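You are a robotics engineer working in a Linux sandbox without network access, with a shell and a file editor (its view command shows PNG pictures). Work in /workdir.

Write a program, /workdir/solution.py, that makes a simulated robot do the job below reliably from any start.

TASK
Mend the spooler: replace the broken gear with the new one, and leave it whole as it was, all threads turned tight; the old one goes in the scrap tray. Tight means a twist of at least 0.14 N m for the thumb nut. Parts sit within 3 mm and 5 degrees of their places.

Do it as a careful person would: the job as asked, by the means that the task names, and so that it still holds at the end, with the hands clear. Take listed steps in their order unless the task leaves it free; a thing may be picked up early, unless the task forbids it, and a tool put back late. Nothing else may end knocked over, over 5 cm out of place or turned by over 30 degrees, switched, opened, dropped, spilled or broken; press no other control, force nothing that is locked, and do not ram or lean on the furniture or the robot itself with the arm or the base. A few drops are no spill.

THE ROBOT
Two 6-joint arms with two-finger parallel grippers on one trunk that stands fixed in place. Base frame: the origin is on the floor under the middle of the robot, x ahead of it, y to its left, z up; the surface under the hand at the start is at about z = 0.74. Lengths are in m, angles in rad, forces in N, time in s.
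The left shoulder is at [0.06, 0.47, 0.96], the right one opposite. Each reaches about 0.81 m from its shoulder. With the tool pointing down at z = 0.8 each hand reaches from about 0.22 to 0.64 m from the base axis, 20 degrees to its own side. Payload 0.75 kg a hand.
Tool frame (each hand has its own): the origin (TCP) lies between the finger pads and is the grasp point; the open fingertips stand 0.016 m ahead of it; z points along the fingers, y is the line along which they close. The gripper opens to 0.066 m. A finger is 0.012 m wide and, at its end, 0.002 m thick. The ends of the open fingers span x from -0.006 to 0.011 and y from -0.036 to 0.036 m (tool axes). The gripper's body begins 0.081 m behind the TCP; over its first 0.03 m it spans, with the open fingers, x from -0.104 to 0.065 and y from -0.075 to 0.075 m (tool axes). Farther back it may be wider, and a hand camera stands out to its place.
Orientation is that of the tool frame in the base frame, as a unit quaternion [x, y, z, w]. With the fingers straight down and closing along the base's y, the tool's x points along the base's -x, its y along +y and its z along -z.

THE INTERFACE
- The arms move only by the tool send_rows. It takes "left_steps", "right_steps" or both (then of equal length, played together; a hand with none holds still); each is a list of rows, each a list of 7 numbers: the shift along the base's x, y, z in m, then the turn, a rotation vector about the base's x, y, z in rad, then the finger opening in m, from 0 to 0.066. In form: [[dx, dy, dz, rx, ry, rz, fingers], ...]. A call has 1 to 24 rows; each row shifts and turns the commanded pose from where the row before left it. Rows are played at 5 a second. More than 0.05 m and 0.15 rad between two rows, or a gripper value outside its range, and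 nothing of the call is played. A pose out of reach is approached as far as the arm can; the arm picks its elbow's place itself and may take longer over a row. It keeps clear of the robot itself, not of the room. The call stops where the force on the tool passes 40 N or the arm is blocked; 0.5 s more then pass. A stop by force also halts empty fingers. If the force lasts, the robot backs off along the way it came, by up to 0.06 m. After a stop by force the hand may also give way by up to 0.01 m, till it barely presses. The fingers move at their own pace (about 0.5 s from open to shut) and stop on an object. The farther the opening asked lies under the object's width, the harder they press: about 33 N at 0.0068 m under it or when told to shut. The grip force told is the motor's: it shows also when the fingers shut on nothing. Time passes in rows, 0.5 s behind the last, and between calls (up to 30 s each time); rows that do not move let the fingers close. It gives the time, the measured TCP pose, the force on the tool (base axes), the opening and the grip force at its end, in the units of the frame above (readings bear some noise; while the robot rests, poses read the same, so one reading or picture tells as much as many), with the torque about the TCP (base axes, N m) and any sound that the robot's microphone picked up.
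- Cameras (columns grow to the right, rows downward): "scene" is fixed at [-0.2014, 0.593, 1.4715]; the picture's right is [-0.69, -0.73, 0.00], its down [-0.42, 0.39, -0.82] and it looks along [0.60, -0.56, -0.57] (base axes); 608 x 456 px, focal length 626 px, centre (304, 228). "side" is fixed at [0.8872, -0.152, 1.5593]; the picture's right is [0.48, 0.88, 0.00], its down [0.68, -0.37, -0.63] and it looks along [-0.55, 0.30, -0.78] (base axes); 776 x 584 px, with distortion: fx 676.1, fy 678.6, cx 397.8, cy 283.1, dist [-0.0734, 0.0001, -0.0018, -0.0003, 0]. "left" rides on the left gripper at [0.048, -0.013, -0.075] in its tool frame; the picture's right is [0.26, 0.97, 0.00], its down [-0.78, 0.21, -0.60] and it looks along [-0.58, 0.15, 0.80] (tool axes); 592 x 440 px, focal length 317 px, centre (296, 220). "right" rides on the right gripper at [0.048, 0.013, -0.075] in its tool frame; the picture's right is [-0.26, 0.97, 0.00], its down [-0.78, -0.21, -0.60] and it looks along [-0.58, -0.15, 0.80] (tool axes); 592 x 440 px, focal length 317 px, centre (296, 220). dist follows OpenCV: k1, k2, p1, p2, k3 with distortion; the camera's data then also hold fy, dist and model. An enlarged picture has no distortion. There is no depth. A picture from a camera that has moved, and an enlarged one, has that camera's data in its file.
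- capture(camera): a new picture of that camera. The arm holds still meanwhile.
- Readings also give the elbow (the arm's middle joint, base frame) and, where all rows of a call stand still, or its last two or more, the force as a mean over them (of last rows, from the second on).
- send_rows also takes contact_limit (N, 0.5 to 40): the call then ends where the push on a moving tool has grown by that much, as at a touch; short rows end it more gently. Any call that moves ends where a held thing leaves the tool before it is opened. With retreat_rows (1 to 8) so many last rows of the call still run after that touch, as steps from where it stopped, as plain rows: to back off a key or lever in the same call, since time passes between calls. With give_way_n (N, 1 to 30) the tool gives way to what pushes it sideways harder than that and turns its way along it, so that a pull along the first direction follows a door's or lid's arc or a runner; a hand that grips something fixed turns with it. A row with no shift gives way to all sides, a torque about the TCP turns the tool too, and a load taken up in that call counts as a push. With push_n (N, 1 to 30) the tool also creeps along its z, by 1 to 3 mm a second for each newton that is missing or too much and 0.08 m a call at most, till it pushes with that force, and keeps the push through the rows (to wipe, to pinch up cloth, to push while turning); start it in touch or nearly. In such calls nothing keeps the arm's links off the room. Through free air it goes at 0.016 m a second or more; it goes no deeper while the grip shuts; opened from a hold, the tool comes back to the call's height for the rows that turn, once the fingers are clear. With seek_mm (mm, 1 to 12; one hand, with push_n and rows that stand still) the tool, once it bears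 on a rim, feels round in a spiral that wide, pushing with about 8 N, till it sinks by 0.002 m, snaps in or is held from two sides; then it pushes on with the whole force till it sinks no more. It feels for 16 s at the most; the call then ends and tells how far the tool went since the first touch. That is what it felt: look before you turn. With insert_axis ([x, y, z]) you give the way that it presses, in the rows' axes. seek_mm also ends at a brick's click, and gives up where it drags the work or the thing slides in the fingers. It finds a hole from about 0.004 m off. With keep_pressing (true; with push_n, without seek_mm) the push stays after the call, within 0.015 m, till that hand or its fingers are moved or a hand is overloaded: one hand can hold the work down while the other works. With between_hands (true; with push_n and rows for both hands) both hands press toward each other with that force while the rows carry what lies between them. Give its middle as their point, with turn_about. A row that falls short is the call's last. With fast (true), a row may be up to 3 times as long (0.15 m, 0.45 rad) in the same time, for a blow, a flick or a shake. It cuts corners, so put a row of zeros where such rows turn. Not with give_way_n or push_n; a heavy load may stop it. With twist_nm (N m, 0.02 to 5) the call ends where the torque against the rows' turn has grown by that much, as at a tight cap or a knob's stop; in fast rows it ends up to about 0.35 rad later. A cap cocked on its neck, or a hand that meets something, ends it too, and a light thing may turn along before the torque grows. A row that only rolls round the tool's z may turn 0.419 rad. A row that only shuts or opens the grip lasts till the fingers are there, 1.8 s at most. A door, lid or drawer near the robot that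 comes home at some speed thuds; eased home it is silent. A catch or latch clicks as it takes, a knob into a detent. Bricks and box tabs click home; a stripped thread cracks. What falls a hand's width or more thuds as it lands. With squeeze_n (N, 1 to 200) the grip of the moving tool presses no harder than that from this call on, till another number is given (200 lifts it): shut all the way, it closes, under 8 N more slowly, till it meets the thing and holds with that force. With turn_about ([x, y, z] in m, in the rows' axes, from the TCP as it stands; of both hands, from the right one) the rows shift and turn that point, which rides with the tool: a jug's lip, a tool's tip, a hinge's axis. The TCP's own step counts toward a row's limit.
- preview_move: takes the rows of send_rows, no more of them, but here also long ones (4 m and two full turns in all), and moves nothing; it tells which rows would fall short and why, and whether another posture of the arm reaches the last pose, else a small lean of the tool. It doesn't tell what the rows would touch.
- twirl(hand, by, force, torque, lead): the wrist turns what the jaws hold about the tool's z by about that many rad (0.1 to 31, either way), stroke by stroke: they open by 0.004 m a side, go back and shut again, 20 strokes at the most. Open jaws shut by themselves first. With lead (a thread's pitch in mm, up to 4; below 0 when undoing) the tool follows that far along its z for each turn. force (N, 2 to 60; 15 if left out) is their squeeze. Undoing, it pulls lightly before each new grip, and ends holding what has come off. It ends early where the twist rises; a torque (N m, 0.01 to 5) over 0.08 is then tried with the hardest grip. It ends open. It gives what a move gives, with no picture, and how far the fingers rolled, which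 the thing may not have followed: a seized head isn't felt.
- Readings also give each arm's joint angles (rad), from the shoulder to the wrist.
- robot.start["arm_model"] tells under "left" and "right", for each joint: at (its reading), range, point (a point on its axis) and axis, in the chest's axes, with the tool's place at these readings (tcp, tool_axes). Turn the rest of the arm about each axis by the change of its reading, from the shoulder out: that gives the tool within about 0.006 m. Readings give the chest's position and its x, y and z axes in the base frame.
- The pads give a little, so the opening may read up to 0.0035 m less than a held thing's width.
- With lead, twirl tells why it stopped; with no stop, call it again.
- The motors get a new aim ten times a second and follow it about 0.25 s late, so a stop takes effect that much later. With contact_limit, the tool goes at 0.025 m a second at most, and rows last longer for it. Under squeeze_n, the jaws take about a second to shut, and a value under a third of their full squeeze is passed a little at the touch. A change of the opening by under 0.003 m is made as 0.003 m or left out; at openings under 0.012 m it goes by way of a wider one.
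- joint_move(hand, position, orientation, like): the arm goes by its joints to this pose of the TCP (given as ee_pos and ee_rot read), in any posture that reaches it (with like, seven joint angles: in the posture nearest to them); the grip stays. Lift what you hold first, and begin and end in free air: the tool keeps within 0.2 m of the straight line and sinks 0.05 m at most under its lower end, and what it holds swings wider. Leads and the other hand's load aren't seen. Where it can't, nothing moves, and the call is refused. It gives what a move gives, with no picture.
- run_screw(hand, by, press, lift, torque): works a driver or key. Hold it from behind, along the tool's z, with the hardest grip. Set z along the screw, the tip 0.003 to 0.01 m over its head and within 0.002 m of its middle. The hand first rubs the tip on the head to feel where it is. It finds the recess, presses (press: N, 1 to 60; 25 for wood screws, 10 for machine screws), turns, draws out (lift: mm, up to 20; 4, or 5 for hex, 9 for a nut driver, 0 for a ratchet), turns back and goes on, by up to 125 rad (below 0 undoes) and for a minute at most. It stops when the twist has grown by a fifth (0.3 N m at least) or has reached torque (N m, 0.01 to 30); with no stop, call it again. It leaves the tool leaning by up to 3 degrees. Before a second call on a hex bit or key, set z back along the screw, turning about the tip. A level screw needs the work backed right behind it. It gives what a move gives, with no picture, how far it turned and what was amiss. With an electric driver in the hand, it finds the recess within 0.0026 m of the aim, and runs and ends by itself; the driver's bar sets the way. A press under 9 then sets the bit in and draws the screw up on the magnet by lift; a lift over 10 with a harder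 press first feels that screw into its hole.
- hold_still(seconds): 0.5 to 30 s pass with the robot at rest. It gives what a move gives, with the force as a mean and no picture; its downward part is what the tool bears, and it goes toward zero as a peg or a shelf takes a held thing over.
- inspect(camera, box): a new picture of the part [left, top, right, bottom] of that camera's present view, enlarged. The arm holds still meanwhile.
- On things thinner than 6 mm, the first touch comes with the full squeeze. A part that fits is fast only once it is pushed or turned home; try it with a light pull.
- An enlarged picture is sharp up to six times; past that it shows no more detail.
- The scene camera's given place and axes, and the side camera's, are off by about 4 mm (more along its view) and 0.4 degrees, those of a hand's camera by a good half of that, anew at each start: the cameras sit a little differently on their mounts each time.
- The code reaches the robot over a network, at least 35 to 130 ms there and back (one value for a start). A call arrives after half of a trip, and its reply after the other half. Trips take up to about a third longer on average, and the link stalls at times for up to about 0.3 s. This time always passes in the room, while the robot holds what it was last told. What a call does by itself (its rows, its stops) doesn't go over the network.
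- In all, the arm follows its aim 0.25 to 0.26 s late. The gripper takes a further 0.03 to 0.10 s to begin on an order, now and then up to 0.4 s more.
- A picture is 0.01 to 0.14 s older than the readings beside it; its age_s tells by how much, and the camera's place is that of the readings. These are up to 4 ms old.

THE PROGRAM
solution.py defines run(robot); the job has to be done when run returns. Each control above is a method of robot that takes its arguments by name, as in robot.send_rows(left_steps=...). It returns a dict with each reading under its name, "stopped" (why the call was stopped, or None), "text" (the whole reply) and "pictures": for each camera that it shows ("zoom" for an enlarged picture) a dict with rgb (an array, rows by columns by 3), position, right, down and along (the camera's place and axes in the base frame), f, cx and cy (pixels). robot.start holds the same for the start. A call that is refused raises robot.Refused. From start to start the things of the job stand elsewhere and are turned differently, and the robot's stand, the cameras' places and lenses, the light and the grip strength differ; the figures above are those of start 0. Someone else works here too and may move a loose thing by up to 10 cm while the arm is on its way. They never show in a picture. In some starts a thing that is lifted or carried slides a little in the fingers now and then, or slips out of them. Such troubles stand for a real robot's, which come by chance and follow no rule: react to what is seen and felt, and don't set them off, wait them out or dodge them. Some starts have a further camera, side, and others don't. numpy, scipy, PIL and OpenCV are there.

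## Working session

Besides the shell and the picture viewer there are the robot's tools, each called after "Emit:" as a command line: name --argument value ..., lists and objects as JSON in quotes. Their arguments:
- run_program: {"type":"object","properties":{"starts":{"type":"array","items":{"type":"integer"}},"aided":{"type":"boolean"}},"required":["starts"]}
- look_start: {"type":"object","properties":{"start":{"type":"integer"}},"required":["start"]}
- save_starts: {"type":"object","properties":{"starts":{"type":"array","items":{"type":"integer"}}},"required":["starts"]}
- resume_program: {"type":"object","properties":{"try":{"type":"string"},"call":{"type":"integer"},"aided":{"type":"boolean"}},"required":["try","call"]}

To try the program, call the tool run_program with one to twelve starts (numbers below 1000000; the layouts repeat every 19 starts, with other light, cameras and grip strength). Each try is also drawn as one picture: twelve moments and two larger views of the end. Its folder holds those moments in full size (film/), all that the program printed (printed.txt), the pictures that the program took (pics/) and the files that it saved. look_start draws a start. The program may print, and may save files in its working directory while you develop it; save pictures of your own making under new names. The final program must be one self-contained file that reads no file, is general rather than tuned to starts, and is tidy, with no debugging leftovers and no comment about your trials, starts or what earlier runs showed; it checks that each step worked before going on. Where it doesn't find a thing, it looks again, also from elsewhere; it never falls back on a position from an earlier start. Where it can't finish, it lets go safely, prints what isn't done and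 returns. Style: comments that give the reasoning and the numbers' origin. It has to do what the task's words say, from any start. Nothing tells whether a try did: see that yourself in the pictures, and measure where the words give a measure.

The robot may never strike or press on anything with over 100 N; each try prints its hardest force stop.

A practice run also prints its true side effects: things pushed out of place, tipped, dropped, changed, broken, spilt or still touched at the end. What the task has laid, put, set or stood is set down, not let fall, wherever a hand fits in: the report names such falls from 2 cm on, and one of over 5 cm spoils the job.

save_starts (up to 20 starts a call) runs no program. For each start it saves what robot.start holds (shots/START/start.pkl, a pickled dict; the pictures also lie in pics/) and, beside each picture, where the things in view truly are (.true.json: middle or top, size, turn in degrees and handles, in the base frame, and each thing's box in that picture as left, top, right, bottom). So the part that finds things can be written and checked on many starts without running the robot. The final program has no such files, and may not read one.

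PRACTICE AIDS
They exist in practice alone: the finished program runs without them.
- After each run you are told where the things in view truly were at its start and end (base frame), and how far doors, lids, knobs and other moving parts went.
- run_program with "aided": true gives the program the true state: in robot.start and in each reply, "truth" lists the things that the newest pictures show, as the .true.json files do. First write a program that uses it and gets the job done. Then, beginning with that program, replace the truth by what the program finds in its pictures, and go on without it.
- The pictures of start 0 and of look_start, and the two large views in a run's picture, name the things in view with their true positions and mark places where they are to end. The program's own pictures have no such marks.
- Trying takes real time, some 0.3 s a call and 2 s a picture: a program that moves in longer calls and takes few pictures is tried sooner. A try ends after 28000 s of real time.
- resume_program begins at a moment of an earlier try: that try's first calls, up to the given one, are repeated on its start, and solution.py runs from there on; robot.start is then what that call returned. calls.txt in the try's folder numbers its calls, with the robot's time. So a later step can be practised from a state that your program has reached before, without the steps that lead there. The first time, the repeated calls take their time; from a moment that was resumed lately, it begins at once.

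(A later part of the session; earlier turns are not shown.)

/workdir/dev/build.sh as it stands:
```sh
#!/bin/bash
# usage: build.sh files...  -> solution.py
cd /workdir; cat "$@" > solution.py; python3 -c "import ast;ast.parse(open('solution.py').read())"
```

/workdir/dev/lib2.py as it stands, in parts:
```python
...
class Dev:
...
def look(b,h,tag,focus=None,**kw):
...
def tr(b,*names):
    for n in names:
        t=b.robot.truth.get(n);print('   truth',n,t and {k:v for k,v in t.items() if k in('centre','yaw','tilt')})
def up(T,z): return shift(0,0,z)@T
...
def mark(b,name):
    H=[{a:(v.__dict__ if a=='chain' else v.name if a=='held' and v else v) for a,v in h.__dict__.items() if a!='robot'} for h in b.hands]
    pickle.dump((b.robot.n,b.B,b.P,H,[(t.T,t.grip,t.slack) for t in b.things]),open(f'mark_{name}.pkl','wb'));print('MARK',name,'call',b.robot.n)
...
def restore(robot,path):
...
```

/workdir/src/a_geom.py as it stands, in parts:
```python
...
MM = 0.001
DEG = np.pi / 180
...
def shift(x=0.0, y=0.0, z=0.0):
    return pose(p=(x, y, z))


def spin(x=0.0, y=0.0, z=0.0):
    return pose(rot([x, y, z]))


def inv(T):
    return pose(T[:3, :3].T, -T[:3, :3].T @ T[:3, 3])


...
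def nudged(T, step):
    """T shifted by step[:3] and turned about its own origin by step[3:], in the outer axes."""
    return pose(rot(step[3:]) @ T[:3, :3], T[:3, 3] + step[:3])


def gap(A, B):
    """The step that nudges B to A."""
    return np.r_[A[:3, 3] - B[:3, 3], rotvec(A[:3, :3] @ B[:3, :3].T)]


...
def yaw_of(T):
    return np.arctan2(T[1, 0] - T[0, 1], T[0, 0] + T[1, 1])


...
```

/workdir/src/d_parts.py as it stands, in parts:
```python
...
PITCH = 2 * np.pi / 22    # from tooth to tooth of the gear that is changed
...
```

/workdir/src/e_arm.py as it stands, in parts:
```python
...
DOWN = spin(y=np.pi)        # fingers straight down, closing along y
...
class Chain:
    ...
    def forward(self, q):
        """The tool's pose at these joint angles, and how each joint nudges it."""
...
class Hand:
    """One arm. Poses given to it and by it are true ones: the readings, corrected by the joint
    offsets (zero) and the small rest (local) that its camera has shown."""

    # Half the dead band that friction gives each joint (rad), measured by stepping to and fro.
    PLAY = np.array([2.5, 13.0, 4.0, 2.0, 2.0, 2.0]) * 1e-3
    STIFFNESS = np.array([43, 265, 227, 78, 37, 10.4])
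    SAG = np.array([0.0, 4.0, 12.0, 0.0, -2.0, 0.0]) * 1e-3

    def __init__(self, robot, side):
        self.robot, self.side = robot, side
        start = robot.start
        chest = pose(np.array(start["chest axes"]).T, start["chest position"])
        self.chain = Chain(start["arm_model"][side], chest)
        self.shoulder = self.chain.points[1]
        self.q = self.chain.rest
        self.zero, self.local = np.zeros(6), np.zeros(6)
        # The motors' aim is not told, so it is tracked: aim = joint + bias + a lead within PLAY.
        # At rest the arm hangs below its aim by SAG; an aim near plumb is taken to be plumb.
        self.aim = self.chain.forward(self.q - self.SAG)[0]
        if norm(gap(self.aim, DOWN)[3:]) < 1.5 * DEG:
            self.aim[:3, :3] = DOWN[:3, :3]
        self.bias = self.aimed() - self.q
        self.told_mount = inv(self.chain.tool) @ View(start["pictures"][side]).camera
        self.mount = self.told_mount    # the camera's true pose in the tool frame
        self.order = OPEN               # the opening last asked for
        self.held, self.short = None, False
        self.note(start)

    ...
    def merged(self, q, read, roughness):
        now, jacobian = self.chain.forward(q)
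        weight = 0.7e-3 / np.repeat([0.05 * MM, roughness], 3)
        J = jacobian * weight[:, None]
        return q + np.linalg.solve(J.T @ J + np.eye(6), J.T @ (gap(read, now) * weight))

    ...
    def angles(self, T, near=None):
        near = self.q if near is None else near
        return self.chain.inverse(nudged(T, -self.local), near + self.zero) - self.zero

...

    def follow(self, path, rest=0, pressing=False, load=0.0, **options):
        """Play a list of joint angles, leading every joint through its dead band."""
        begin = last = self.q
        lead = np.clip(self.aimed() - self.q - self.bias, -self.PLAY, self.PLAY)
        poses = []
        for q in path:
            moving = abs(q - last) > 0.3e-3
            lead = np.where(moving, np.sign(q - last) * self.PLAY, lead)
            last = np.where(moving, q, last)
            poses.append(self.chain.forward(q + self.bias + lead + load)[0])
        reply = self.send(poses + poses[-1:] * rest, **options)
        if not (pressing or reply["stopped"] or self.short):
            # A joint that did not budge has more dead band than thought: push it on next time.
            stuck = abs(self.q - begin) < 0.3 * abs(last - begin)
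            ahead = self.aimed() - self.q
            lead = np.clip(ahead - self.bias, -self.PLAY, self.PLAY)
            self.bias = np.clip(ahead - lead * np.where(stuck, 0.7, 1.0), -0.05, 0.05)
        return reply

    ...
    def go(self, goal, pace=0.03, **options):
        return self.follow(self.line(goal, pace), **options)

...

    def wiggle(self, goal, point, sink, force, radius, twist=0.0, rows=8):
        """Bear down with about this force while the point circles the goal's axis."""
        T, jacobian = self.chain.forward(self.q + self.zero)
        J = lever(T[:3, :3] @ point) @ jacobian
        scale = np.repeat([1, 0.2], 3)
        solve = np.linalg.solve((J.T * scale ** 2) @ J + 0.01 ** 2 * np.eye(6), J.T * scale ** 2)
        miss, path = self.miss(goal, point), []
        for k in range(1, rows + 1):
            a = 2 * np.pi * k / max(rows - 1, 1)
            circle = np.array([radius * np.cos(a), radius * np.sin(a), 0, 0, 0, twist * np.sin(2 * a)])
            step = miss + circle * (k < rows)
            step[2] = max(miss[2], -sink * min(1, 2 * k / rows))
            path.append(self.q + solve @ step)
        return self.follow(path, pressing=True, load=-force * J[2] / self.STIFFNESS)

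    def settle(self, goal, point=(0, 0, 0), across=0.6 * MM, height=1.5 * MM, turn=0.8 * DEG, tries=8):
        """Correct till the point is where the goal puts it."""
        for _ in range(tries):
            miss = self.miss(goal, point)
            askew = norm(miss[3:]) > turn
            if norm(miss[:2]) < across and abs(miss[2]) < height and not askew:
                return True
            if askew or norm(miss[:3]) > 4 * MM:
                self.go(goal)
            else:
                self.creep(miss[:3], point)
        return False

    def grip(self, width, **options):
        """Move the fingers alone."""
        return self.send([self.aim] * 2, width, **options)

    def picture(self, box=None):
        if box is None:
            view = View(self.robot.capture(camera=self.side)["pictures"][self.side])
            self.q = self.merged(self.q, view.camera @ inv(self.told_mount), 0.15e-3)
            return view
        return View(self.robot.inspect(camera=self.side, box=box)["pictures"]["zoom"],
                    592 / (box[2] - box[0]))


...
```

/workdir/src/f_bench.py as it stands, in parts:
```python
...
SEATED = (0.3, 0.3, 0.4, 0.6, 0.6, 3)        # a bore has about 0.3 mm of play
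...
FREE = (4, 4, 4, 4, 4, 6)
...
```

View /tmp/v.png

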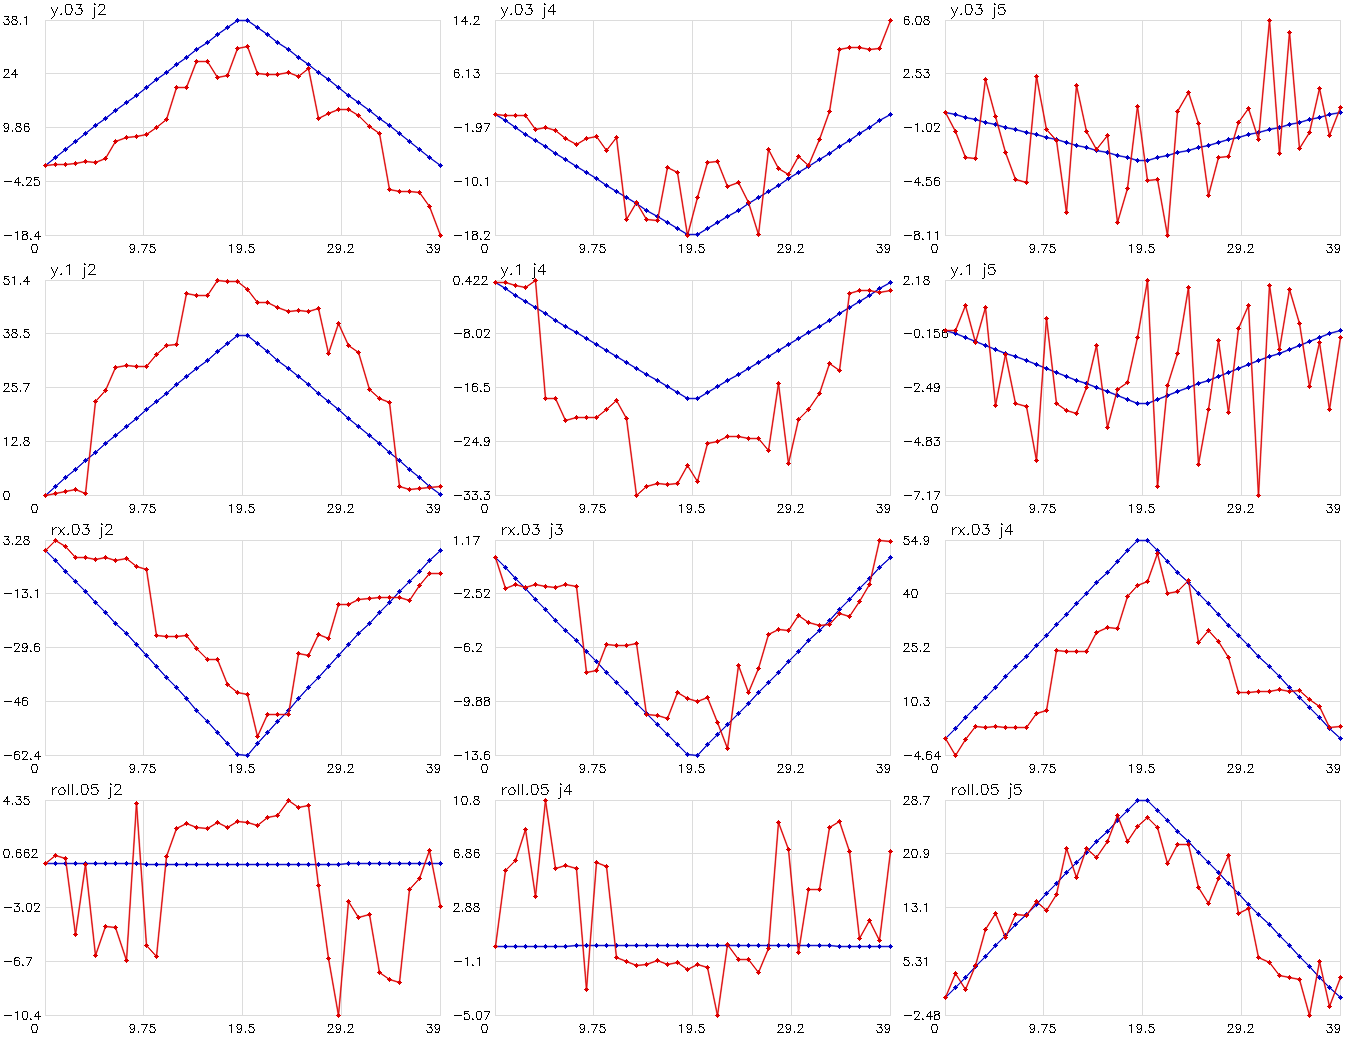

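```bash
cd /workdir; python3 - <<'E'
import re
s=open('src/e_arm.py').read()
a=s.index("    def wiggle(");b=s.index("    def settle(")
s=s[:a]+s[b:]
s=s.replace("    STIFFNESS = np.array([43, 265, 227, 78, 37, 10.4])\n","")
s=s.replace("pressing=False, load=0.0,","pressing=False,").replace(" + lead + load)"," + lead)")
s=s.replace('''            self.q = self.merged(self.q, view.camera @ inv(self.told_mount), 0.15e-3)
''','''            # Readings and pictures are both noisy, so the mount that links them is a running mean.
            self.pictures += 1
            linked = gap(inv(self.chain.forward(self.q)[0]) @ view.camera, self.told_mount)
            linked = np.clip(linked, -0.6 * MM, 0.6 * MM) * [1, 1, 1, 0, 0, 0]
            self.told_mount = nudged(self.told_mount, linked / min(self.pictures, 12))
            self.q = self.merged(self.q, view.camera @ inv(self.told_mount), 0.15e-3)
''')
s=s.replace("self.held, self.short = None, False","self.held, self.short, self.pictures = None, False, 1")
s=s.replace('''    def grip(self''','''    def sink(self, goal, point, step, sway=0.0):
        """One step down toward the goal, which also takes out the miss in the other directions."""
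        miss, at = self.miss(goal, point), self.tool @ shift(*point)
        path, rows = [], 6 if sway else 1
        for k in range(1, rows + 1):
            a = 2 * np.pi * k / 5
            circle = sway * np.array([np.cos(a), np.sin(a)]) * (k < rows)
            down = max(miss[2], -step) * k / rows
            path.append(self.angles(nudged(at, np.r_[miss[:2] + circle, down, miss[3:]]) @ shift(*-point)))
        return self.follow(path)

    def grip(self''')
open('src/e_arm.py','w').write(s)
s=open('dev/lib2.py').read()
s+='''
def put_on(b,h,t,goal,sway=0,end=1*MM,verbose=True,tries=12):
    """goal(): tool pose with the thing at its seat"""
    n0=b.robot.n
    for attempt in range(tries):
        pt=t.grip[:3,3];G=goal();stalls=0;bias=h.bias.copy()
        while stalls<2:
            z0=-h.miss(G,pt)[2]
            if stalls==0: keep=bias;bias=h.bias.copy()
            h.sink(up(G,-.002),pt,2*MM,sway);m=-h.miss(G,pt)
            if verbose: print('    ',m*U,'F',h.force)
            if m[2]<end: print('  IN after',attempt+1,'pecks',b.robot.n-n0,'calls');return True
            stalls=stalls+1 if z0-m[2]<.6*MM else 0
        print('  blocked',m*U,h.force);h.bias=keep
        h.go(up(G,m[2]+.004),pressing=True)
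        if attempt%3==2: look(b,h,'again',t)
        h.settle(up(goal(),m[2]+.003),t.grip[:3,3],tries=2,height=2*MM)
    return False
'''
open('dev/lib2.py','w').write(s)
E
cat > dev/exp9.py <<'E'
def run(robot):
    robot=Dev(robot);b=restore(robot,'/workdir/runs/020_start8/mark_gear.pkl');h=b.hands[0];t=b.new
    h.told_mount[:3,3]=[.0477,-.01245,-.07443];h.pictures=8
    goal=lambda:b.B@shift(z=.016)@spin(z=round((-90*DEG-(yaw_of(inv(t.grip)@DOWN)))/PITCH)*PITCH)@inv(t.grip)
    for k in range(20):
        h.go(up(goal(),.030))
        if k%5==0: look(b,h,'hover',t)
        h.go(up(goal(),.020),pace=.004);print('--- sway',k%2)
        put_on(b,h,t,goal,sway=k%2*1.2*MM,end=.011,verbose=k<4)
        h.go(up(goal(),.022),pace=.005,pressing=True)
    look(b,h,'hover',t);h.go(up(goal(),.020),pace=.004)
    put_on(b,h,t,goal);look(b,h,'seated',t);tr(b,'new gear')
    h.grip(.05);h.held=None;t.T=t.seat;t.slack=FREE;h.go(up(h.tool,.03),pace=.005);look(b,h,'let go',t);print(t.T[:3,3]*1e3);tr(b,'new gear');t.slack=SEATED
    h.go(up(h.tool,.06));mark(b,'geared')
E
dev/build.sh src/*.py dev/lib2.py dev/exp9.py
```

```text
(no output)
```

Emit:
resume_program --try "020_start8" --call 306 --aided true

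```text
start 8: the program ran to its end; ended at 1201 s after 686 calls; force stops 0; side effects: none; picture: runs/028_start8/film.png
truly, at the start (base frame, m): crank gear middle [0.37, 0.122, 0.773], turned -90.0 degrees; spindle gear middle [0.37, 0.026, 0.773], turned -90.0 degrees; new gear middle [0.225, 0.051, 0.746], turned -61.0 degrees; gear cover middle [0.37, 0.082, 0.773], turned -90.0 degrees; thumb nut middle [0.37, 0.064, 0.782], turned -90.0 degrees; spooler crank middle [0.37, 0.145, 0.805], turned -90.0 degrees; winding cone middle [0.37, 0.026, 0.826], turned -90.0 degrees; broken gear middle [0.37, 0.064, 0.762], turned -82.0 degrees; scrap tray top [0.244, 0.302, 0.744], turned -66.0 degrees; leaflet middle [0.589, 0.182, 0.873], turned -92.0 degrees; scrap tray middle [0.244, 0.302, 0.755], turned -66.0 degrees
truly, at the end (base frame, m): crank gear middle [0.37, 0.122, 0.773], turned -89.0 degrees; spindle gear middle [0.37, 0.026, 0.773], turned -90.0 degrees; new gear middle [0.37, 0.064, 0.762], turned 16.0 degrees; gear cover middle [0.392, 0.358, 0.743], turned -90.0 degrees; thumb nut middle [0.279, 0.108, 0.746], turned -70.0 degrees; spooler crank middle [0.28, 0.198, 0.762], turned -91.0 degrees; winding cone middle [0.261, -0.035, 0.788], turned -90.0 degrees; broken gear middle [0.247, 0.302, 0.75], turned -58.0 degrees; scrap tray top [0.249, 0.304, 0.744], turned -65.0 degrees; leaflet middle [0.589, 0.182, 0.873], turned -92.0 degrees; scrap tray middle [0.249, 0.304, 0.755], turned -65.0 degrees
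0.13  0.01] [ 1.8 -1.1 -1.6]
  blocked [-0.22 -0.03 14.37 -0.2  -0.23  0.01] [ 1.6 -1.5 -1. ]
[886] look again plate 0.65/401 [-0.09  0.36 -0.05 -0.05 -0.   -0.03] | crank 0.60/690 spindle 0.65/516 new 0.53/591
      focus new gear [-0.03  0.02  0.04 -0.06 -0.04  0.15] sd [0.09 0.06 0.14 0.28 0.28 0.11]
  blocked [ 0.23 -1.14 17.52 -0.11 -0.18 -0.15] [ 0.7 -2.2 -1.7]
  blocked [-0.19 -1.07 20.67 -0.18  0.   -0.03] [ 0.8 -0.2 -0.8]
  blocked [-1.75 -0.7  20.82 -0.01 -0.06 -0.07] [ 2.5 -3.1 -1.9]
[913] look again plate 0.65/466 [ 0.04 -0.24  0.12  0.02 -0.   -0.01] | crank 0.60/611 spindle 0.64/371 new 0.52/597
      focus new gear [ 0.03 -0.04 -0.    0.12  0.02  0.16] sd [0.09 0.06 0.14 0.28 0.3  0.11]
--- sway 0
  blocked [ 0.91 -1.8  14.41 -0.3  -0.27 -0.03] [ 0.2 -1.4  8.1]
  IN after 2 pecks 10 calls
[932] look hover plate 0.66/446 [-0.1   0.13  0.09 -0.02 -0.02 -0.01] | crank 0.60/673 spindle 0.63/456 new 0.53/597
      focus new gear [-0.    0.03 -0.   -0.02 -0.02  0.06] sd [0.09 0.06 0.14 0.28 0.3  0.11]
--- sway 1
  IN after 1 pecks 7 calls
--- sway 0
  IN after 1 pecks 5 calls
--- sway 1
  IN after 1 pecks 5 calls
--- sway 0
  IN after 1 pecks 5 calls
--- sway 1
  IN after 1 pecks 7 calls
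[977] look hover plate 0.63/393 [ 0.02 -0.03  0.15  0.   -0.01  0.  ] | crank 0.60/609 spindle 0.62/427 new 0.53/599
      focus new gear [ 0.02 -0.04 -0.01  0.07  0.07  0.22] sd [0.09 0.06 0.14 0.27 0.29 0.11]
     [-0.87 -0.04 16.06 -0.01  0.05 -0.06] F [-2.1  2.2  0.4]
     [ 0.31 -1.37 14.66 -0.29 -0.13 -0.05] F [-1.8  1.5  2.8]
     [ 0.39 -1.26 14.56 -0.3  -0.11  0.38] F [0.1 0.6 5.2]
     [ 0.01 -0.6  13.77 -0.1  -0.09  0.26] F [-2.4  1.6  8.2]
     [-0.6   0.46  8.12  0.25 -0.07 -0.07] F [ 0.1 -2.3  1.8]
     [-0.77  0.37  2.78  0.13  0.3  -0.34] F [ 1.  -2.1  2. ]
     [-0.72 -0.03  0.67  0.09  0.34 -0.28] F [-2.6  3.   7.9]
  IN after 1 pecks 7 calls
[987] look seated plate 0.66/384 [-0.23  0.02  0.31 -0.05  0.06  0.05] | crank 0.66/907 spindle 0.70/685 new 0.57/597
      focus new gear [-0.07  0.03 -0.01 -0.08 -0.17  0.01] sd [0.1  0.07 0.14 0.28 0.27 0.1 ]
   truth new gear {'centre': [0.37, 0.064, 0.762], 'yaw': 16.0, 'tilt': 0}
[991] look let go plate 0.69/605 [-0.12 -0.03  0.04  0.    0.   -0.02] | crank 0.65/772 spindle 0.69/669 new 0.61/714
      focus new gear [-0.22  0.35  0.56 -0.29 -0.05 -0.32] sd [0.06 0.11 0.17 0.32 0.32 0.1 ]
[-0.22  0.35 16.56]
   truth new gear {'centre': [0.37, 0.064, 0.762], 'yaw': 16.0, 'tilt': 0}
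MARK geared call 992
```

```bash
cd /workdir; cat runs/028_start8/printed.txt | cut -c1-150 | grep -v "focus"
```

```text
[309] look hover plate 0.64/482 [-0.46  0.2   0.31 -0.02 -0.03 -0.01] | crank 0.60/514 spindle 0.72/267 new 0.54/614
--- sway 0
     [-0.68  0.37 16.96  0.06  0.08  0.05] F [ 1.  -0.2  0.8]
     [ 0.23  0.76 14.27  0.08 -0.01  0.09] F [-1.4  2.1 -0.5]
     [ 0.73 -0.55 14.04 -0.22 -0.14 -0.44] F [-2.7  2.6  6.6]
     [ 0.62 -0.64 13.93 -0.24 -0.11 -0.35] F [-1.8  2.9  7.7]
  blocked [ 0.62 -0.64 13.93 -0.24 -0.11 -0.35] [-1.8  2.9  7.7]
     [ 0.78 -0.35 14.28 -0.12 -0.26 -0.31] F [-1.4  1.7  1.3]
     [-0.1  -0.62 13.54 -0.15 -0.08 -0.14] F [-1.1  2.8  2.8]
     [-0.02 -0.62 13.35 -0.15 -0.08  0.17] F [-2.7  3.7  7. ]
     [-0.94  0.22  6.67  0.21  0.3  -0.01] F [-1.3  0.2  0.9]
  IN after 2 pecks 9 calls
--- sway 1
     [-0.67  1.1  17.27  0.35  0.28  0.02] F [ 1.9 -2.3 -1.4]
     [ 0.14 -0.06 15.07  0.02 -0.07  0.02] F [ 2.2 -2.9 -2.1]
     [-0.52 -0.31 14.14 -0.14 -0.01  0.05] F [ 1.8 -2.3 -1.1]
     [ 1.3  -0.46 14.33 -0.25 -0.16  0.18] F [ 2.6 -2.4  0.7]
     [ 0.36 -1.13 15.27 -0.14 -0.18 -0.01] F [ 2.2 -2.6 -1.4]
  blocked [ 0.36 -1.13 15.27 -0.14 -0.18 -0.01] [ 2.2 -2.6 -1.4]
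     [ 1.53 -1.07 20.92 -0.52 -0.37  0.18] F [ 2.8 -1.8 -1.3]
     [ 0.22 -0.99 20.95 -0.35 -0.24  0.04] F [ 1.  -1.9 -1.5]
  blocked [ 0.22 -0.99 20.95 -0.35 -0.24  0.04] [ 1.  -1.9 -1.5]
     [ 0.78 -0.5  25.37 -0.12 -0.21 -0.09] F [ 1.2 -0.9 -0.9]
     [-0.47 -0.81 24.43 -0.25 -0.1  -0.08] F [ 2.6 -3.4 -0.4]
     [-0.11 -0.7  23.85 -0.14 -0.19 -0.13] F [ 1.1 -0.9  0. ]
     [-0.18 -1.61 23.63 -0.23 -0.06  0.05] F [ 2.8 -3.  -1.3]
  blocked [-0.18 -1.61 23.63 -0.23 -0.06  0.05] [ 2.8 -3.  -1.3]
[341] look again plate 0.67/458 [ 0.09 -0.12  0.28  0.01  0.02  0.02] | crank 0.60/559 spindle 0.64/344 new 0.53/601
     [ 1.31 -0.23 26.02 -0.33 -0.38 -0.05] F [ 2.7 -3.2 -0.3]
     [ 0.45 -0.92 27.08 -0.38 -0.13  0.01] F [-0.1 -1.  -1.8]
  blocked [ 0.45 -0.92 27.08 -0.38 -0.13  0.01] [-0.1 -1.  -1.8]
     [-0.49 -0.6  31.   -0.11 -0.1   0.04] F [ 2.1 -1.5  0.3]
     [-0.44 -0.51 30.57 -0.18  0.04  0.14] F [ 1.2 -1.1 -1.6]
  blocked [-0.44 -0.51 30.57 -0.18  0.04  0.14] [ 1.2 -1.1 -1.6]
     [ 0.74 -0.7  32.49 -0.07 -0.08  0.1 ] F [ 2.4 -2.5 -0.8]
     [-0.72  0.24 30.76  0.01  0.16  0.07] F [ 0.5 -1.2 -2.2]
     [ 0.07 -0.09 30.92  0.01 -0.12  0.04] F [ 0.9  0.1 -0.9]
     [-0.41 -0.82 29.98 -0.38 -0.19  0.21] F [ 2.6 -2.6 -1.3]
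     [-0.05  0.06 31.2  -0.09 -0.1   0.08] F [ 1.1 -2.4 -1.1]
     [-1.03 -0.4  30.8  -0.18 -0.03  0.07] F [ 2.2 -2.6 -2.1]
  blocked [-1.03 -0.4  30.8  -0.18 -0.03  0.07] [ 2.2 -2.6 -2.1]
[359] look again plate 0.66/524 [-0.34  0.15 -0.01 -0.01 -0.03 -0.02] | crank 0.59/538 spindle 0.68/268 new 0.52/592
     [ 1.72 -0.71 36.18 -0.21 -0.34  0.04] F [ 1.9 -2.5 -1.8]
     [ 0.02 -0.83 35.97 -0.17 -0.03  0.01] F [ 1.8 -1.6 -0.6]
  blocked [ 0.02 -0.83 35.97 -0.17 -0.03  0.01] [ 1.8 -1.6 -0.6]
     [ 2.97 -1.76 42.67 -0.48 -0.49  0.18] F [ 2.2 -1.  -1.2]
     [-0.09 -0.78 44.65 -0.4  -0.16  0.21] F [ 1.3 -2.1 -0.5]
  blocked [-0.09 -0.78 44.65 -0.4  -0.16  0.21] [ 1.3 -2.1 -0.5]
     [ 0.43 -0.7  47.06 -0.14  0.01  0.13] F [ 2.5 -2.8 -1.3]
     [-0.02 -0.35 44.81  0.06 -0.06 -0.1 ] F [ 1.6 -2.7 -0.9]
     [-1.19  0.26 43.06  0.06  0.13 -0.12] F [ 0.9 -1.8 -1.3]
     [-0.45  0.38 41.48 -0.09 -0.17  0.03] F [ 1.8 -1.5 -1.4]
     [-1.05 -0.28 41.55 -0.18  0.03  0.03] F [ 1.  -2.3 -0.6]
     [-0.37 -0.64 42.37 -0.21 -0.17  0.11] F [ 1.8 -2.3 -1.8]
  blocked [-0.37 -0.64 42.37 -0.21 -0.17  0.11] [ 1.8 -2.3 -1.8]
[379] look again plate 0.66/560 [-0.07 -0.12  0.11  0.04  0.01 -0.03] | crank 0.62/469 spindle 0.62/77 new 0.54/618
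     [ 1.16 -1.35 46.96 -0.37 -0.2   0.14] F [ 1.4 -1.6 -1.2]
     [ 0.63  0.05 46.49 -0.25 -0.3   0.12] F [ 2.9 -3.1 -2. ]
  blocked [ 0.63  0.05 46.49 -0.25 -0.3   0.12] [ 2.9 -3.1 -2. ]
     [ 0.69 -0.22 49.25 -0.26 -0.13  0.16] F [ 1.9 -1.3 -1.5]
     [ 1.25 -1.12 49.77 -0.27 -0.3   0.13] F [ 2.8 -3.7 -1.3]
  blocked [ 1.25 -1.12 49.77 -0.27 -0.3   0.13] [ 2.8 -3.7 -1.3]
     [ 1.07  0.57 53.47 -0.05 -0.17  0.07] F [ 2.4 -2.1 -0.6]
     [ 1.17 -1.65 53.94 -0.39 -0.29  0.05] F [ 0.5 -1.5 -0.5]
  blocked [ 1.17 -1.65 53.94 -0.39 -0.29  0.05] [ 0.5 -1.5 -0.5]
[394] look again plate 0.65/563 [ 0.02  0.06 -0.02  0.01 -0.01 -0.01] | crank 0.70/406 spindle 0.58/27 new 0.54/608
--- sway 0
     [ 0.66 -0.32 21.56 -0.1  -0.07  0.11] F [-0.2  0.9  1.1]
     [-0.88 -0.08 19.06  0.05  0.01 -0.03] F [-0.3 -0.1  0.5]
     [-0.89 -0.75 17.34 -0.11  0.03 -0.17] F [-1.3  0.5  0.1]
     [-0.31  0.09 15.16  0.03  0.04  0.06] F [-2.1  2.5  0.3]
     [-0.14  0.18 13.17  0.06  0.05  0.06] F [-1.   2.2  0. ]
     [ 0.04 -0.47 11.15 -0.11 -0.07  0.04] F [-0.3  0.6  1. ]
     [-0.59  0.12  8.59  0.11  0.05 -0.13] F [-0.9 -0.8  2.3]
  IN after 1 pecks 7 calls
--- sway 1
     [ 1.03  1.27 20.45 -0.18 -0.06 -0.06] F [ 2.4 -4.  -1.9]
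     [-0.6   0.78 19.02  0.27 -0.04  0.07] F [ 2.1 -3.5 -0.5]
     [-0.37 -1.14 17.97 -0.07 -0.07 -0.04] F [ 1.2 -2.3 -2. ]
     [-0.7   0.68 16.34 -0.05  0.06 -0.1 ] F [ 2.2 -1.  -0.8]
     [-0.29  0.63 14.08  0.19  0.04  0.1 ] F [ 1.4 -1.  -1.9]
     [-0.23 -0.42 13.23 -0.21 -0.11  0.01] F [ 1.9 -2.6 -1.7]
     [-0.14 -0.38 13.3  -0.01 -0.33  0.05] F [ 1.9 -0.9 -1.4]
     [-0.27 -0.79 13.58 -0.08 -0.25  0.13] F [ 0.1 -1.8 -1.6]
  blocked [-0.27 -0.79 13.58 -0.08 -0.25  0.13] [ 0.1 -1.8 -1.6]
     [ 1.45 -1.49 18.93 -0.46 -0.28  0.22] F [ 1.5 -2.8 -1.8]
     [ 1.08 -0.34 18.17 -0.31 -0.37  0.08] F [ 3.5 -3.4 -0.9]
     [-0.81  0.16 18.64 -0.12  0.06  0.1 ] F [ 1.  -1.1 -2.1]
     [ 1.03 -1.33 19.89 -0.27 -0.48  0.11] F [ 1.9 -3.  -0.2]
  blocked [ 1.03 -1.33 19.89 -0.27 -0.48  0.11] [ 1.9 -3.  -0.2]
     [ 1.07 -0.82 24.03 -0.16 -0.05 -0.05] F [ 2.3 -0.9 -1.2]
     [ 0.55 -0.43 23.78 -0.09 -0.25  0.06] F [ 0.  -1.  -0.9]
  blocked [ 0.55 -0.43 23.78 -0.09 -0.25  0.06] [ 0.  -1.  -0.9]
[432] look again plate 0.66/469 [-0.1  -0.2   0.46 -0.03  0.01  0.02] | crank 0.59/564 spindle 0.65/328 new 0.54/610
     [ 0.36 -0.84 28.57  0.1  -0.08 -0.1 ] F [ 0.5 -1.5 -1. ]
     [-0.9  -0.06 25.85  0.03 -0.   -0.12] F [ 1.9 -2.7 -2.1]
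     [-0.48 -0.28 24.04 -0.19 -0.01  0.28] F [ 1.6 -1.3 -1.4]
     [-0.03 -0.18 22.18 -0.03 -0.15 -0.03] F [ 0.4 -1.  -2.2]
     [-0.32 -0.31 19.75 -0.14 -0.08 -0.02] F [ 2.6 -2.8 -1.3]
     [-0.32  1.13 17.67  0.    0.03 -0.09] F [ 1.1 -0.7 -1.2]
     [-0.17 -0.44 16.5  -0.09 -0.23 -0.1 ] F [ 1.9 -1.4 -1. ]
     [-1.07 -0.21 15.26 -0.13 -0.05  0.11] F [ 1.1 -1.5 -1.4]
     [ 0.27 -0.27 15.05 -0.18 -0.14 -0.08] F [ 0.8 -0.7 -1.8]
     [ 0.29 -0.44 16.18 -0.13 -0.15 -0.04] F [ 0.9 -1.7 -1.9]
  blocked [ 0.29 -0.44 16.18 -0.13 -0.15 -0.04] [ 0.9 -1.7 -1.9]
     [ 0.98 -2.01 21.76 -0.38 -0.42 -0.05] F [ 3.2 -2.7 -0.3]
     [-0.66 -0.97 22.54 -0.34 -0.21 -0.05] F [ 2.3 -2.7 -1.6]
  blocked [-0.66 -0.97 22.54 -0.34 -0.21 -0.05] [ 2.3 -2.7 -1.6]
     [ 0.63 -0.07 25.74 -0.21 -0.24  0.  ] F [ 0.8 -0.4 -1. ]
     [-0.74 -0.7  26.51 -0.17  0.05 -0.03] F [ 1.1 -1.6 -1.1]
  blocked [-0.74 -0.7  26.51 -0.17  0.05 -0.03] [ 1.1 -1.6 -1.1]
[456] look again plate 0.67/509 [-0.2   0.15 -0.04 -0.02 -0.02 -0.01] | crank 0.60/542 spindle 0.68/300 new 0.54/619
     [ 1.08 -1.55 30.08 -0.32 -0.1  -0.21] F [ 2.2 -2.2 -1.6]
     [ 0.05  1.77 27.11  0.    0.02  0.05] F [ 2.7 -2.7 -1.1]
     [-0.74  0.48 25.93  0.1   0.02  0.05] F [ 0.3  0.4 -1.3]
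     [-1.1  -0.44 25.01 -0.06  0.06 -0.07] F [ 1.3 -1.5 -1.1]
     [-0.06 -1.12 23.73 -0.14 -0.18 -0.12] F [ 2.3 -2.9 -2.4]
     [-0.39 -1.01 23.02 -0.18 -0.12  0.2 ] F [ 0.4 -1.8 -1. ]
     [ 0.14 -0.78 23.53 -0.03 -0.09 -0.1 ] F [ 1.3 -1.1 -1.5]
     [-0.89 -0.28 22.03 -0.09 -0.12 -0.14] F [ 0.5  0.4 -1.5]
     [-1.23 -1.41 21.59 -0.42 -0.17  0.12] F [ 1.4 -2.1 -0.8]
     [-0.73 -0.02 21.85 -0.06 -0.3   0.02] F [ 0.7 -2.  -1.1]
  blocked [-0.73 -0.02 21.85 -0.06 -0.3   0.02] [ 0.7 -2.  -1.1]
     [ 1.34 -2.14 26.07 -0.56 -0.28 -0.09] F [ 0.9  0.1 -1.1]
     [ 2.19 -0.57 25.51 -0.49 -0.48  0.25] F [ 2.7 -3.3 -1.1]
  blocked [ 2.19 -0.57 25.51 -0.49 -0.48  0.25] [ 2.7 -3.3 -1.1]
     [ 0.09 -0.38 29.38 -0.12  0.03 -0.42] F [ 1.7 -2.5 -1.5]
     [ 0.16 -0.48 28.66  0.01 -0.25  0.22] F [ 1.7 -1.9 -1.5]
     [-0.05 -1.38 29.61 -0.25 -0.27  0.14] F [ 1.9 -1.6 -0.9]
     [-0.92 -1.27 28.7  -0.35 -0.2   0.2 ] F [ 2.4 -1.9 -0.9]
     [-0.19 -0.24 28.91 -0.22 -0.18 -0.24] F [ 2.4 -3.3 -1.3]
     [-0.29  0.   29.61 -0.13 -0.17  0.16] F [ 2.9 -2.5 -1.5]
  blocked [-0.29  0.   29.61 -0.13 -0.17  0.16] [ 2.9 -2.5 -1.5]
[485] look again plate 0.65/503 [ 0.14 -0.16 -0.15  0.01  0.01  0.01] | crank 0.59/550 spindle 0.68/273 new 0.53/602
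     [ 0.84 -0.72 31.65 -0.09 -0.17  0.29] F [ 1.8 -2.1 -2. ]
     [-0.24  0.02 30.43 -0.07  0.03  0.16] F [ 2.2 -2.8 -1.5]
     [ 0.81 -0.35 30.75 -0.16 -0.19  0.1 ] F [ 2.1 -2.3 -1.2]
     [ 0.11 -2.21 32.2  -0.34 -0.15 -0.11] F [ 2.7 -2.4 -1.4]
  blocked [ 0.11 -2.21 32.2  -0.34 -0.15 -0.11] [ 2.7 -2.4 -1.4]
     [ 1.99 -2.58 40.93 -0.53 -0.58 -0.12] F [ 1.1 -0.7 -0.8]
     [ 0.17 -1.31 43.6  -0.41 -0.32  0.36] F [ 0.6 -1.7 -2.1]
  blocked [ 0.17 -1.31 43.6  -0.41 -0.32  0.36] [ 0.6 -1.7 -2.1]
     [ 0.77  0.57 45.93  0.04 -0.05  0.25] F [ 1.3 -1.2 -0.7]
     [ 0.15 -0.71 44.4  -0.28 -0.15 -0.09] F [ 2.7 -3.1 -1.5]
     [ 0.97 -0.52 45.05 -0.01 -0.32  0.1 ] F [ 1.6 -2.7 -1.4]
     [-0.1  -1.1  43.94 -0.17 -0.26  0.04] F [ 2.2 -3.6 -1.7]
     [-0.55 -0.86 43.91 -0.4  -0.25  0.06] F [ 2.7 -3.8 -0.4]
     [ 0.62 -0.85 45.93 -0.22 -0.27 -0.07] F [ 1.5 -2.5 -1.5]
  blocked [ 0.62 -0.85 45.93 -0.22 -0.27 -0.07] [ 1.5 -2.5 -1.5]
[507] look again plate 0.58/504 [-0.16 -0.12  0.12  0.05 -0.05  0.02] | crank 0.52/362 spindle 0.42/31 new 0.54/608
--- sway 0
  IN after 1 pecks 5 calls
[521] look hover plate 0.65/472 [-0.13  0.06  0.32 -0.03  0.03 -0.03] | crank 0.59/620 spindle 0.63/421 new 0.51/582
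--- sway 1
  blocked [ 0.75 -1.75 23.21 -0.18 -0.23  0.01] [ 2.9 -2.9 -0.8]
  blocked [ 0.42 -1.42 29.47 -0.49 -0.28 -0.1 ] [ 1.5 -2.6 -1.8]
  blocked [-0.26 -1.34 29.89 -0.27 -0.23 -0.11] [ 1.5 -1.8 -1.1]
[540] look again plate 0.67/517 [-0.1   0.16  0.03 -0.01  0.   -0.02] | crank 0.62/555 spindle 0.70/288 new 0.54/617
  blocked [ 0.67 -0.41 34.98 -0.42 -0.5   0.2 ] [ 1.1 -2.  -1.6]
  blocked [ 1.08 -0.97 37.57 -0.   -0.19  0.12] [ 1.4 -1.9  0. ]
  blocked [ 0.37 -0.86 41.69 -0.21 -0.39 -0.01] [ 2.9 -3.1 -0.8]
[561] look again plate 0.61/510 [-0.02 -0.05  0.1   0.02 -0.    0.04] | crank 0.59/396 spindle 0.56/51 new 0.54/609
  blocked [-0.44 -1.01 45.5  -0.35 -0.25  0.13] [ 1.6 -3.5 -1.4]
  blocked [-0.55 -0.8  43.79 -0.27 -0.16 -0.33] [ 1.8 -1.1 -1.9]
  blocked [ 0.68 -0.88 53.1  -0.33 -0.31 -0.15] [ 1.1 -2.6 -2.2]
[580] look again plate 0.66/576 [ 0.05 -0.14  0.14  0.01 -0.   -0.02] | crank 0.74/364 spindle 0.50/16 new 0.53/598
  blocked [-0.4  -0.62 46.56 -0.15 -0.07  0.26] [ 1.7 -1.  -1.5]
  blocked [ 0.16  0.21 50.48 -0.09 -0.09  0.03] [ 1.8 -1.8 -0.9]
  blocked [-0.9  -0.03 40.36 -0.2  -0.    0.18] [ 1.2 -1.  -1.6]
[609] look again plate 0.65/538 [-0.07 -0.06  0.28  0.02 -0.01 -0.02] | crank 0.59/488 spindle 0.64/113 new 0.54/607
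--- sway 0
  IN after 1 pecks 4 calls
--- sway 1
  blocked [ 0.26 -0.21 22.03 -0.07 -0.1   0.01] [ 0.9 -1.5 -1.6]
  blocked [ 0.24 -0.21 29.13 -0.2  -0.21  0.05] [ 0.7 -1.  -1.5]
  blocked [-0.63 -0.84 32.7  -0.05 -0.03 -0.13] [ 2.8 -2.3 -0.9]
[641] look again plate 0.64/491 [-0.14  0.08  0.11 -0.01 -0.01 -0.02] | crank 0.60/522 spindle 0.69/210 new 0.53/610
  blocked [ 0.14 -1.23 35.9  -0.37 -0.1   0.3 ] [ 1.2 -1.7 -1.4]
  blocked [ 0.64 -0.07 38.04 -0.15 -0.22  0.13] [-0.1 -0.5 -1.5]
  blocked [ 1.35 -0.53 42.12 -0.11 -0.16  0.04] [ 1.4 -1.  -1. ]
[659] look again plate 0.66/529 [-0.01 -0.13 -0.08  0.02 -0.01  0.  ] | crank 0.60/468 spindle 0.63/92 new 0.54/622
  blocked [-0.12 -1.31 51.47 -0.38 -0.26  0.06] [ 1.5 -0.9 -1.4]
  blocked [-0.07 -1.41 51.05 -0.45 -0.16  0.29] [ 1.4 -3.1 -1. ]
  blocked [-0.26 -0.93 57.98 -0.3  -0.18  0.26] [-0.3 -0.7 -1.8]
[680] look again plate 0.68/586 [ 0.01 -0.14  0.15  0.02 -0.    0.  ] | crank 0.74/346 new 0.53/602
  blocked [-0.56  0.06 39.86 -0.25 -0.11  0.13] [ 1.  -2.7 -1.4]
  blocked [-0.24  0.11 41.56 -0.07 -0.05  0.19] [ 1.4 -0.2 -1.4]
  blocked [-0.18 -0.1  42.83 -0.18  0.09 -0.05] [ 1.1 -1.8 -2. ]
[703] look again plate 0.66/552 [-0.24  0.05  0.29 -0.02 -0.04 -0.  ] | crank 0.65/446 spindle 0.52/50 new 0.55/620
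--- sway 0
  IN after 1 pecks 5 calls
--- sway 1
  blocked [-1.2  -0.92 16.9  -0.16 -0.18 -0.02] [ 2.4 -2.  -1.2]
  blocked [ 0.8   0.73 19.86 -0.28 -0.18  0.03] [ 2.2 -3.3 -1.1]
  blocked [ 0.31  0.03 15.81 -0.17 -0.27 -0.04] [ 0.3 -1.6 -0.4]
[738] look again plate 0.65/416 [-0.07 -0.05  0.15 -0.05  0.02 -0.04] | crank 0.59/658 spindle 0.66/515 new 0.53/600
  blocked [ 0.03 -1.   22.06 -0.24 -0.14 -0.07] [ 0.5  0.3 -1.7]
  blocked [-0.34  0.05 25.48  0.05 -0.16  0.13] [ 1.4 -1.8 -1. ]
  blocked [ 0.48 -1.   27.62 -0.28 -0.11  0.03] [ 2.9 -1.8 -0.8]
[752] look again plate 0.65/481 [ 0.02 -0.16  0.2   0.01 -0.    0.01] | crank 0.58/551 spindle 0.69/297 new 0.54/614
  blocked [-0.83 -0.07 27.77 -0.19 -0.06  0.06] [ 2.2 -2.7 -1.1]
  blocked [-0.86 -0.29 11.89 -0.14 -0.08  0.15] [ 1.8 -1.7 -1.4]
  blocked [-0.85 -0.08 11.91 -0.14 -0.07  0.1 ] [ 2.1 -1.2 -1.4]
[783] look again plate 0.64/385 [-0.43  0.04  0.06 -0.03  0.01  0.  ] | crank 0.58/657 spindle 0.66/527 new 0.54/612
  IN after 10 pecks 71 calls
[790] look hover plate 0.65/478 [-0.09  0.12  0.26 -0.   -0.02 -0.  ] | crank 0.59/557 spindle 0.69/313 new 0.54/609
--- sway 0
  IN after 1 pecks 5 calls
--- sway 1
  IN after 1 pecks 6 calls
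--- sway 0
  IN after 1 pecks 5 calls
--- sway 1
  blocked [-0.02 -0.19 12.28 -0.25 -0.16  0.17] [ 2.7 -1.  -1.6]
  blocked [ 0.17 -0.22 13.26 -0.1   0.02  0.22] [ 2.9 -2.3  0. ]
  blocked [ 0.14 -1.07 15.49 -0.2  -0.16  0.06] [ 1.2 -2.4 -1.2]
[836] look again plate 0.65/403 [-0.07 -0.02  0.13  0.01  0.01 -0.01] | crank 0.59/602 spindle 0.61/430 new 0.52/594
  blocked [ 0.03 -0.37 19.02 -0.06 -0.07  0.19] [ 1.3 -1.7 -1.4]
  blocked [-0.23 -1.55 25.78 -0.47 -0.36  0.04] [ 2.9 -3.3 -1.5]
  blocked [ 0.27 -0.33 11.14 -0.08 -0.18  0.24] [ 2.2 -0.9 -1.2]
[862] look again plate 0.55/327 [ 0.21 -0.36 -0.04  0.03  0.06  0.05] | crank 0.48/551 spindle 0.52/420 new 0.53/595
  blocked [ 0.17 -0.49 13.6  -0.15 -0.23  0.06] [ 1.6 -2.1 -1.8]
  blocked [ 0.03 -0.67 21.66 -0.22 -0.13  0.01] [ 1.8 -1.1 -1.6]
  blocked [-0.22 -0.03 14.37 -0.2  -0.23  0.01] [ 1.6 -1.5 -1. ]
[886] look again plate 0.65/401 [-0.09  0.36 -0.05 -0.05 -0.   -0.03] | crank 0.60/690 spindle 0.65/516 new 0.53/591
  blocked [ 0.23 -1.14 17.52 -0.11 -0.18 -0.15] [ 0.7 -2.2 -1.7]
  blocked [-0.19 -1.07 20.67 -0.18  0.   -0.03] [ 0.8 -0.2 -0.8]
  blocked [-1.75 -0.7  20.82 -0.01 -0.06 -0.07] [ 2.5 -3.1 -1.9]
[913] look again plate 0.65/466 [ 0.04 -0.24  0.12  0.02 -0.   -0.01] | crank 0.60/611 spindle 0.64/371 new 0.52/597
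--- sway 0
  blocked [ 0.91 -1.8  14.41 -0.3  -0.27 -0.03] [ 0.2 -1.4  8.1]
  IN after 2 pecks 10 calls
[932] look hover plate 0.66/446 [-0.1   0.13  0.09 -0.02 -0.02 -0.01] | crank 0.60/673 spindle 0.63/456 new 0.53/597
--- sway 1
  IN after 1 pecks 7 calls
--- sway 0
  IN after 1 pecks 5 calls
--- sway 1
  IN after 1 pecks 5 calls
--- sway 0
  IN after 1 pecks 5 calls
--- sway 1
  IN after 1 pecks 7 calls
[977] look hover plate 0.63/393 [ 0.02 -0.03  0.15  0.   -0.01  0.  ] | crank 0.60/609 spindle 0.62/427 new 0.53/599
     [-0.87 -0.04 16.06 -0.01  0.05 -0.06] F [-2.1  2.2  0.4]
     [ 0.31 -1.37 14.66 -0.29 -0.13 -0.05] F [-1.8  1.5  2.8]
     [ 0.39 -1.26 14.56 -0.3  -0.11  0.38] F [0.1 0.6 5.2]
     [ 0.01 -0.6  13.77 -0.1  -0.09  0.26] F [-2.4  1.6  8.2]
     [-0.6   0.46  8.12  0.25 -0.07 -0.07] F [ 0.1 -2.3  1.8]
     [-0.77  0.37  2.78  0.13  0.3  -0.34] F [ 1.  -2.1  2. ]
     [-0.72 -0.03  0.67  0.09  0.34 -0.28] F [-2.6  3.   7.9]
  IN after 1 pecks 7 calls
[987] look seated plate 0.66/384 [-0.23  0.02  0.31 -0.05  0.06  0.05] | crank 0.66/907 spindle 0.70/685 new 0.57/597
   truth new gear {'centre': [0.37, 0.064, 0.762], 'yaw': 16.0, 'tilt': 0}
[991] look let go plate 0.69/605 [-0.12 -0.03  0.04  0.    0.   -0.02] | crank 0.65/772 spindle 0.69/669 new 0.61/714
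[-0.22  0.35 16.56]
   truth new gear {'centre': [0.37, 0.064, 0.762], 'yaw': 16.0, 'tilt': 0}
MARK geared call 992
```

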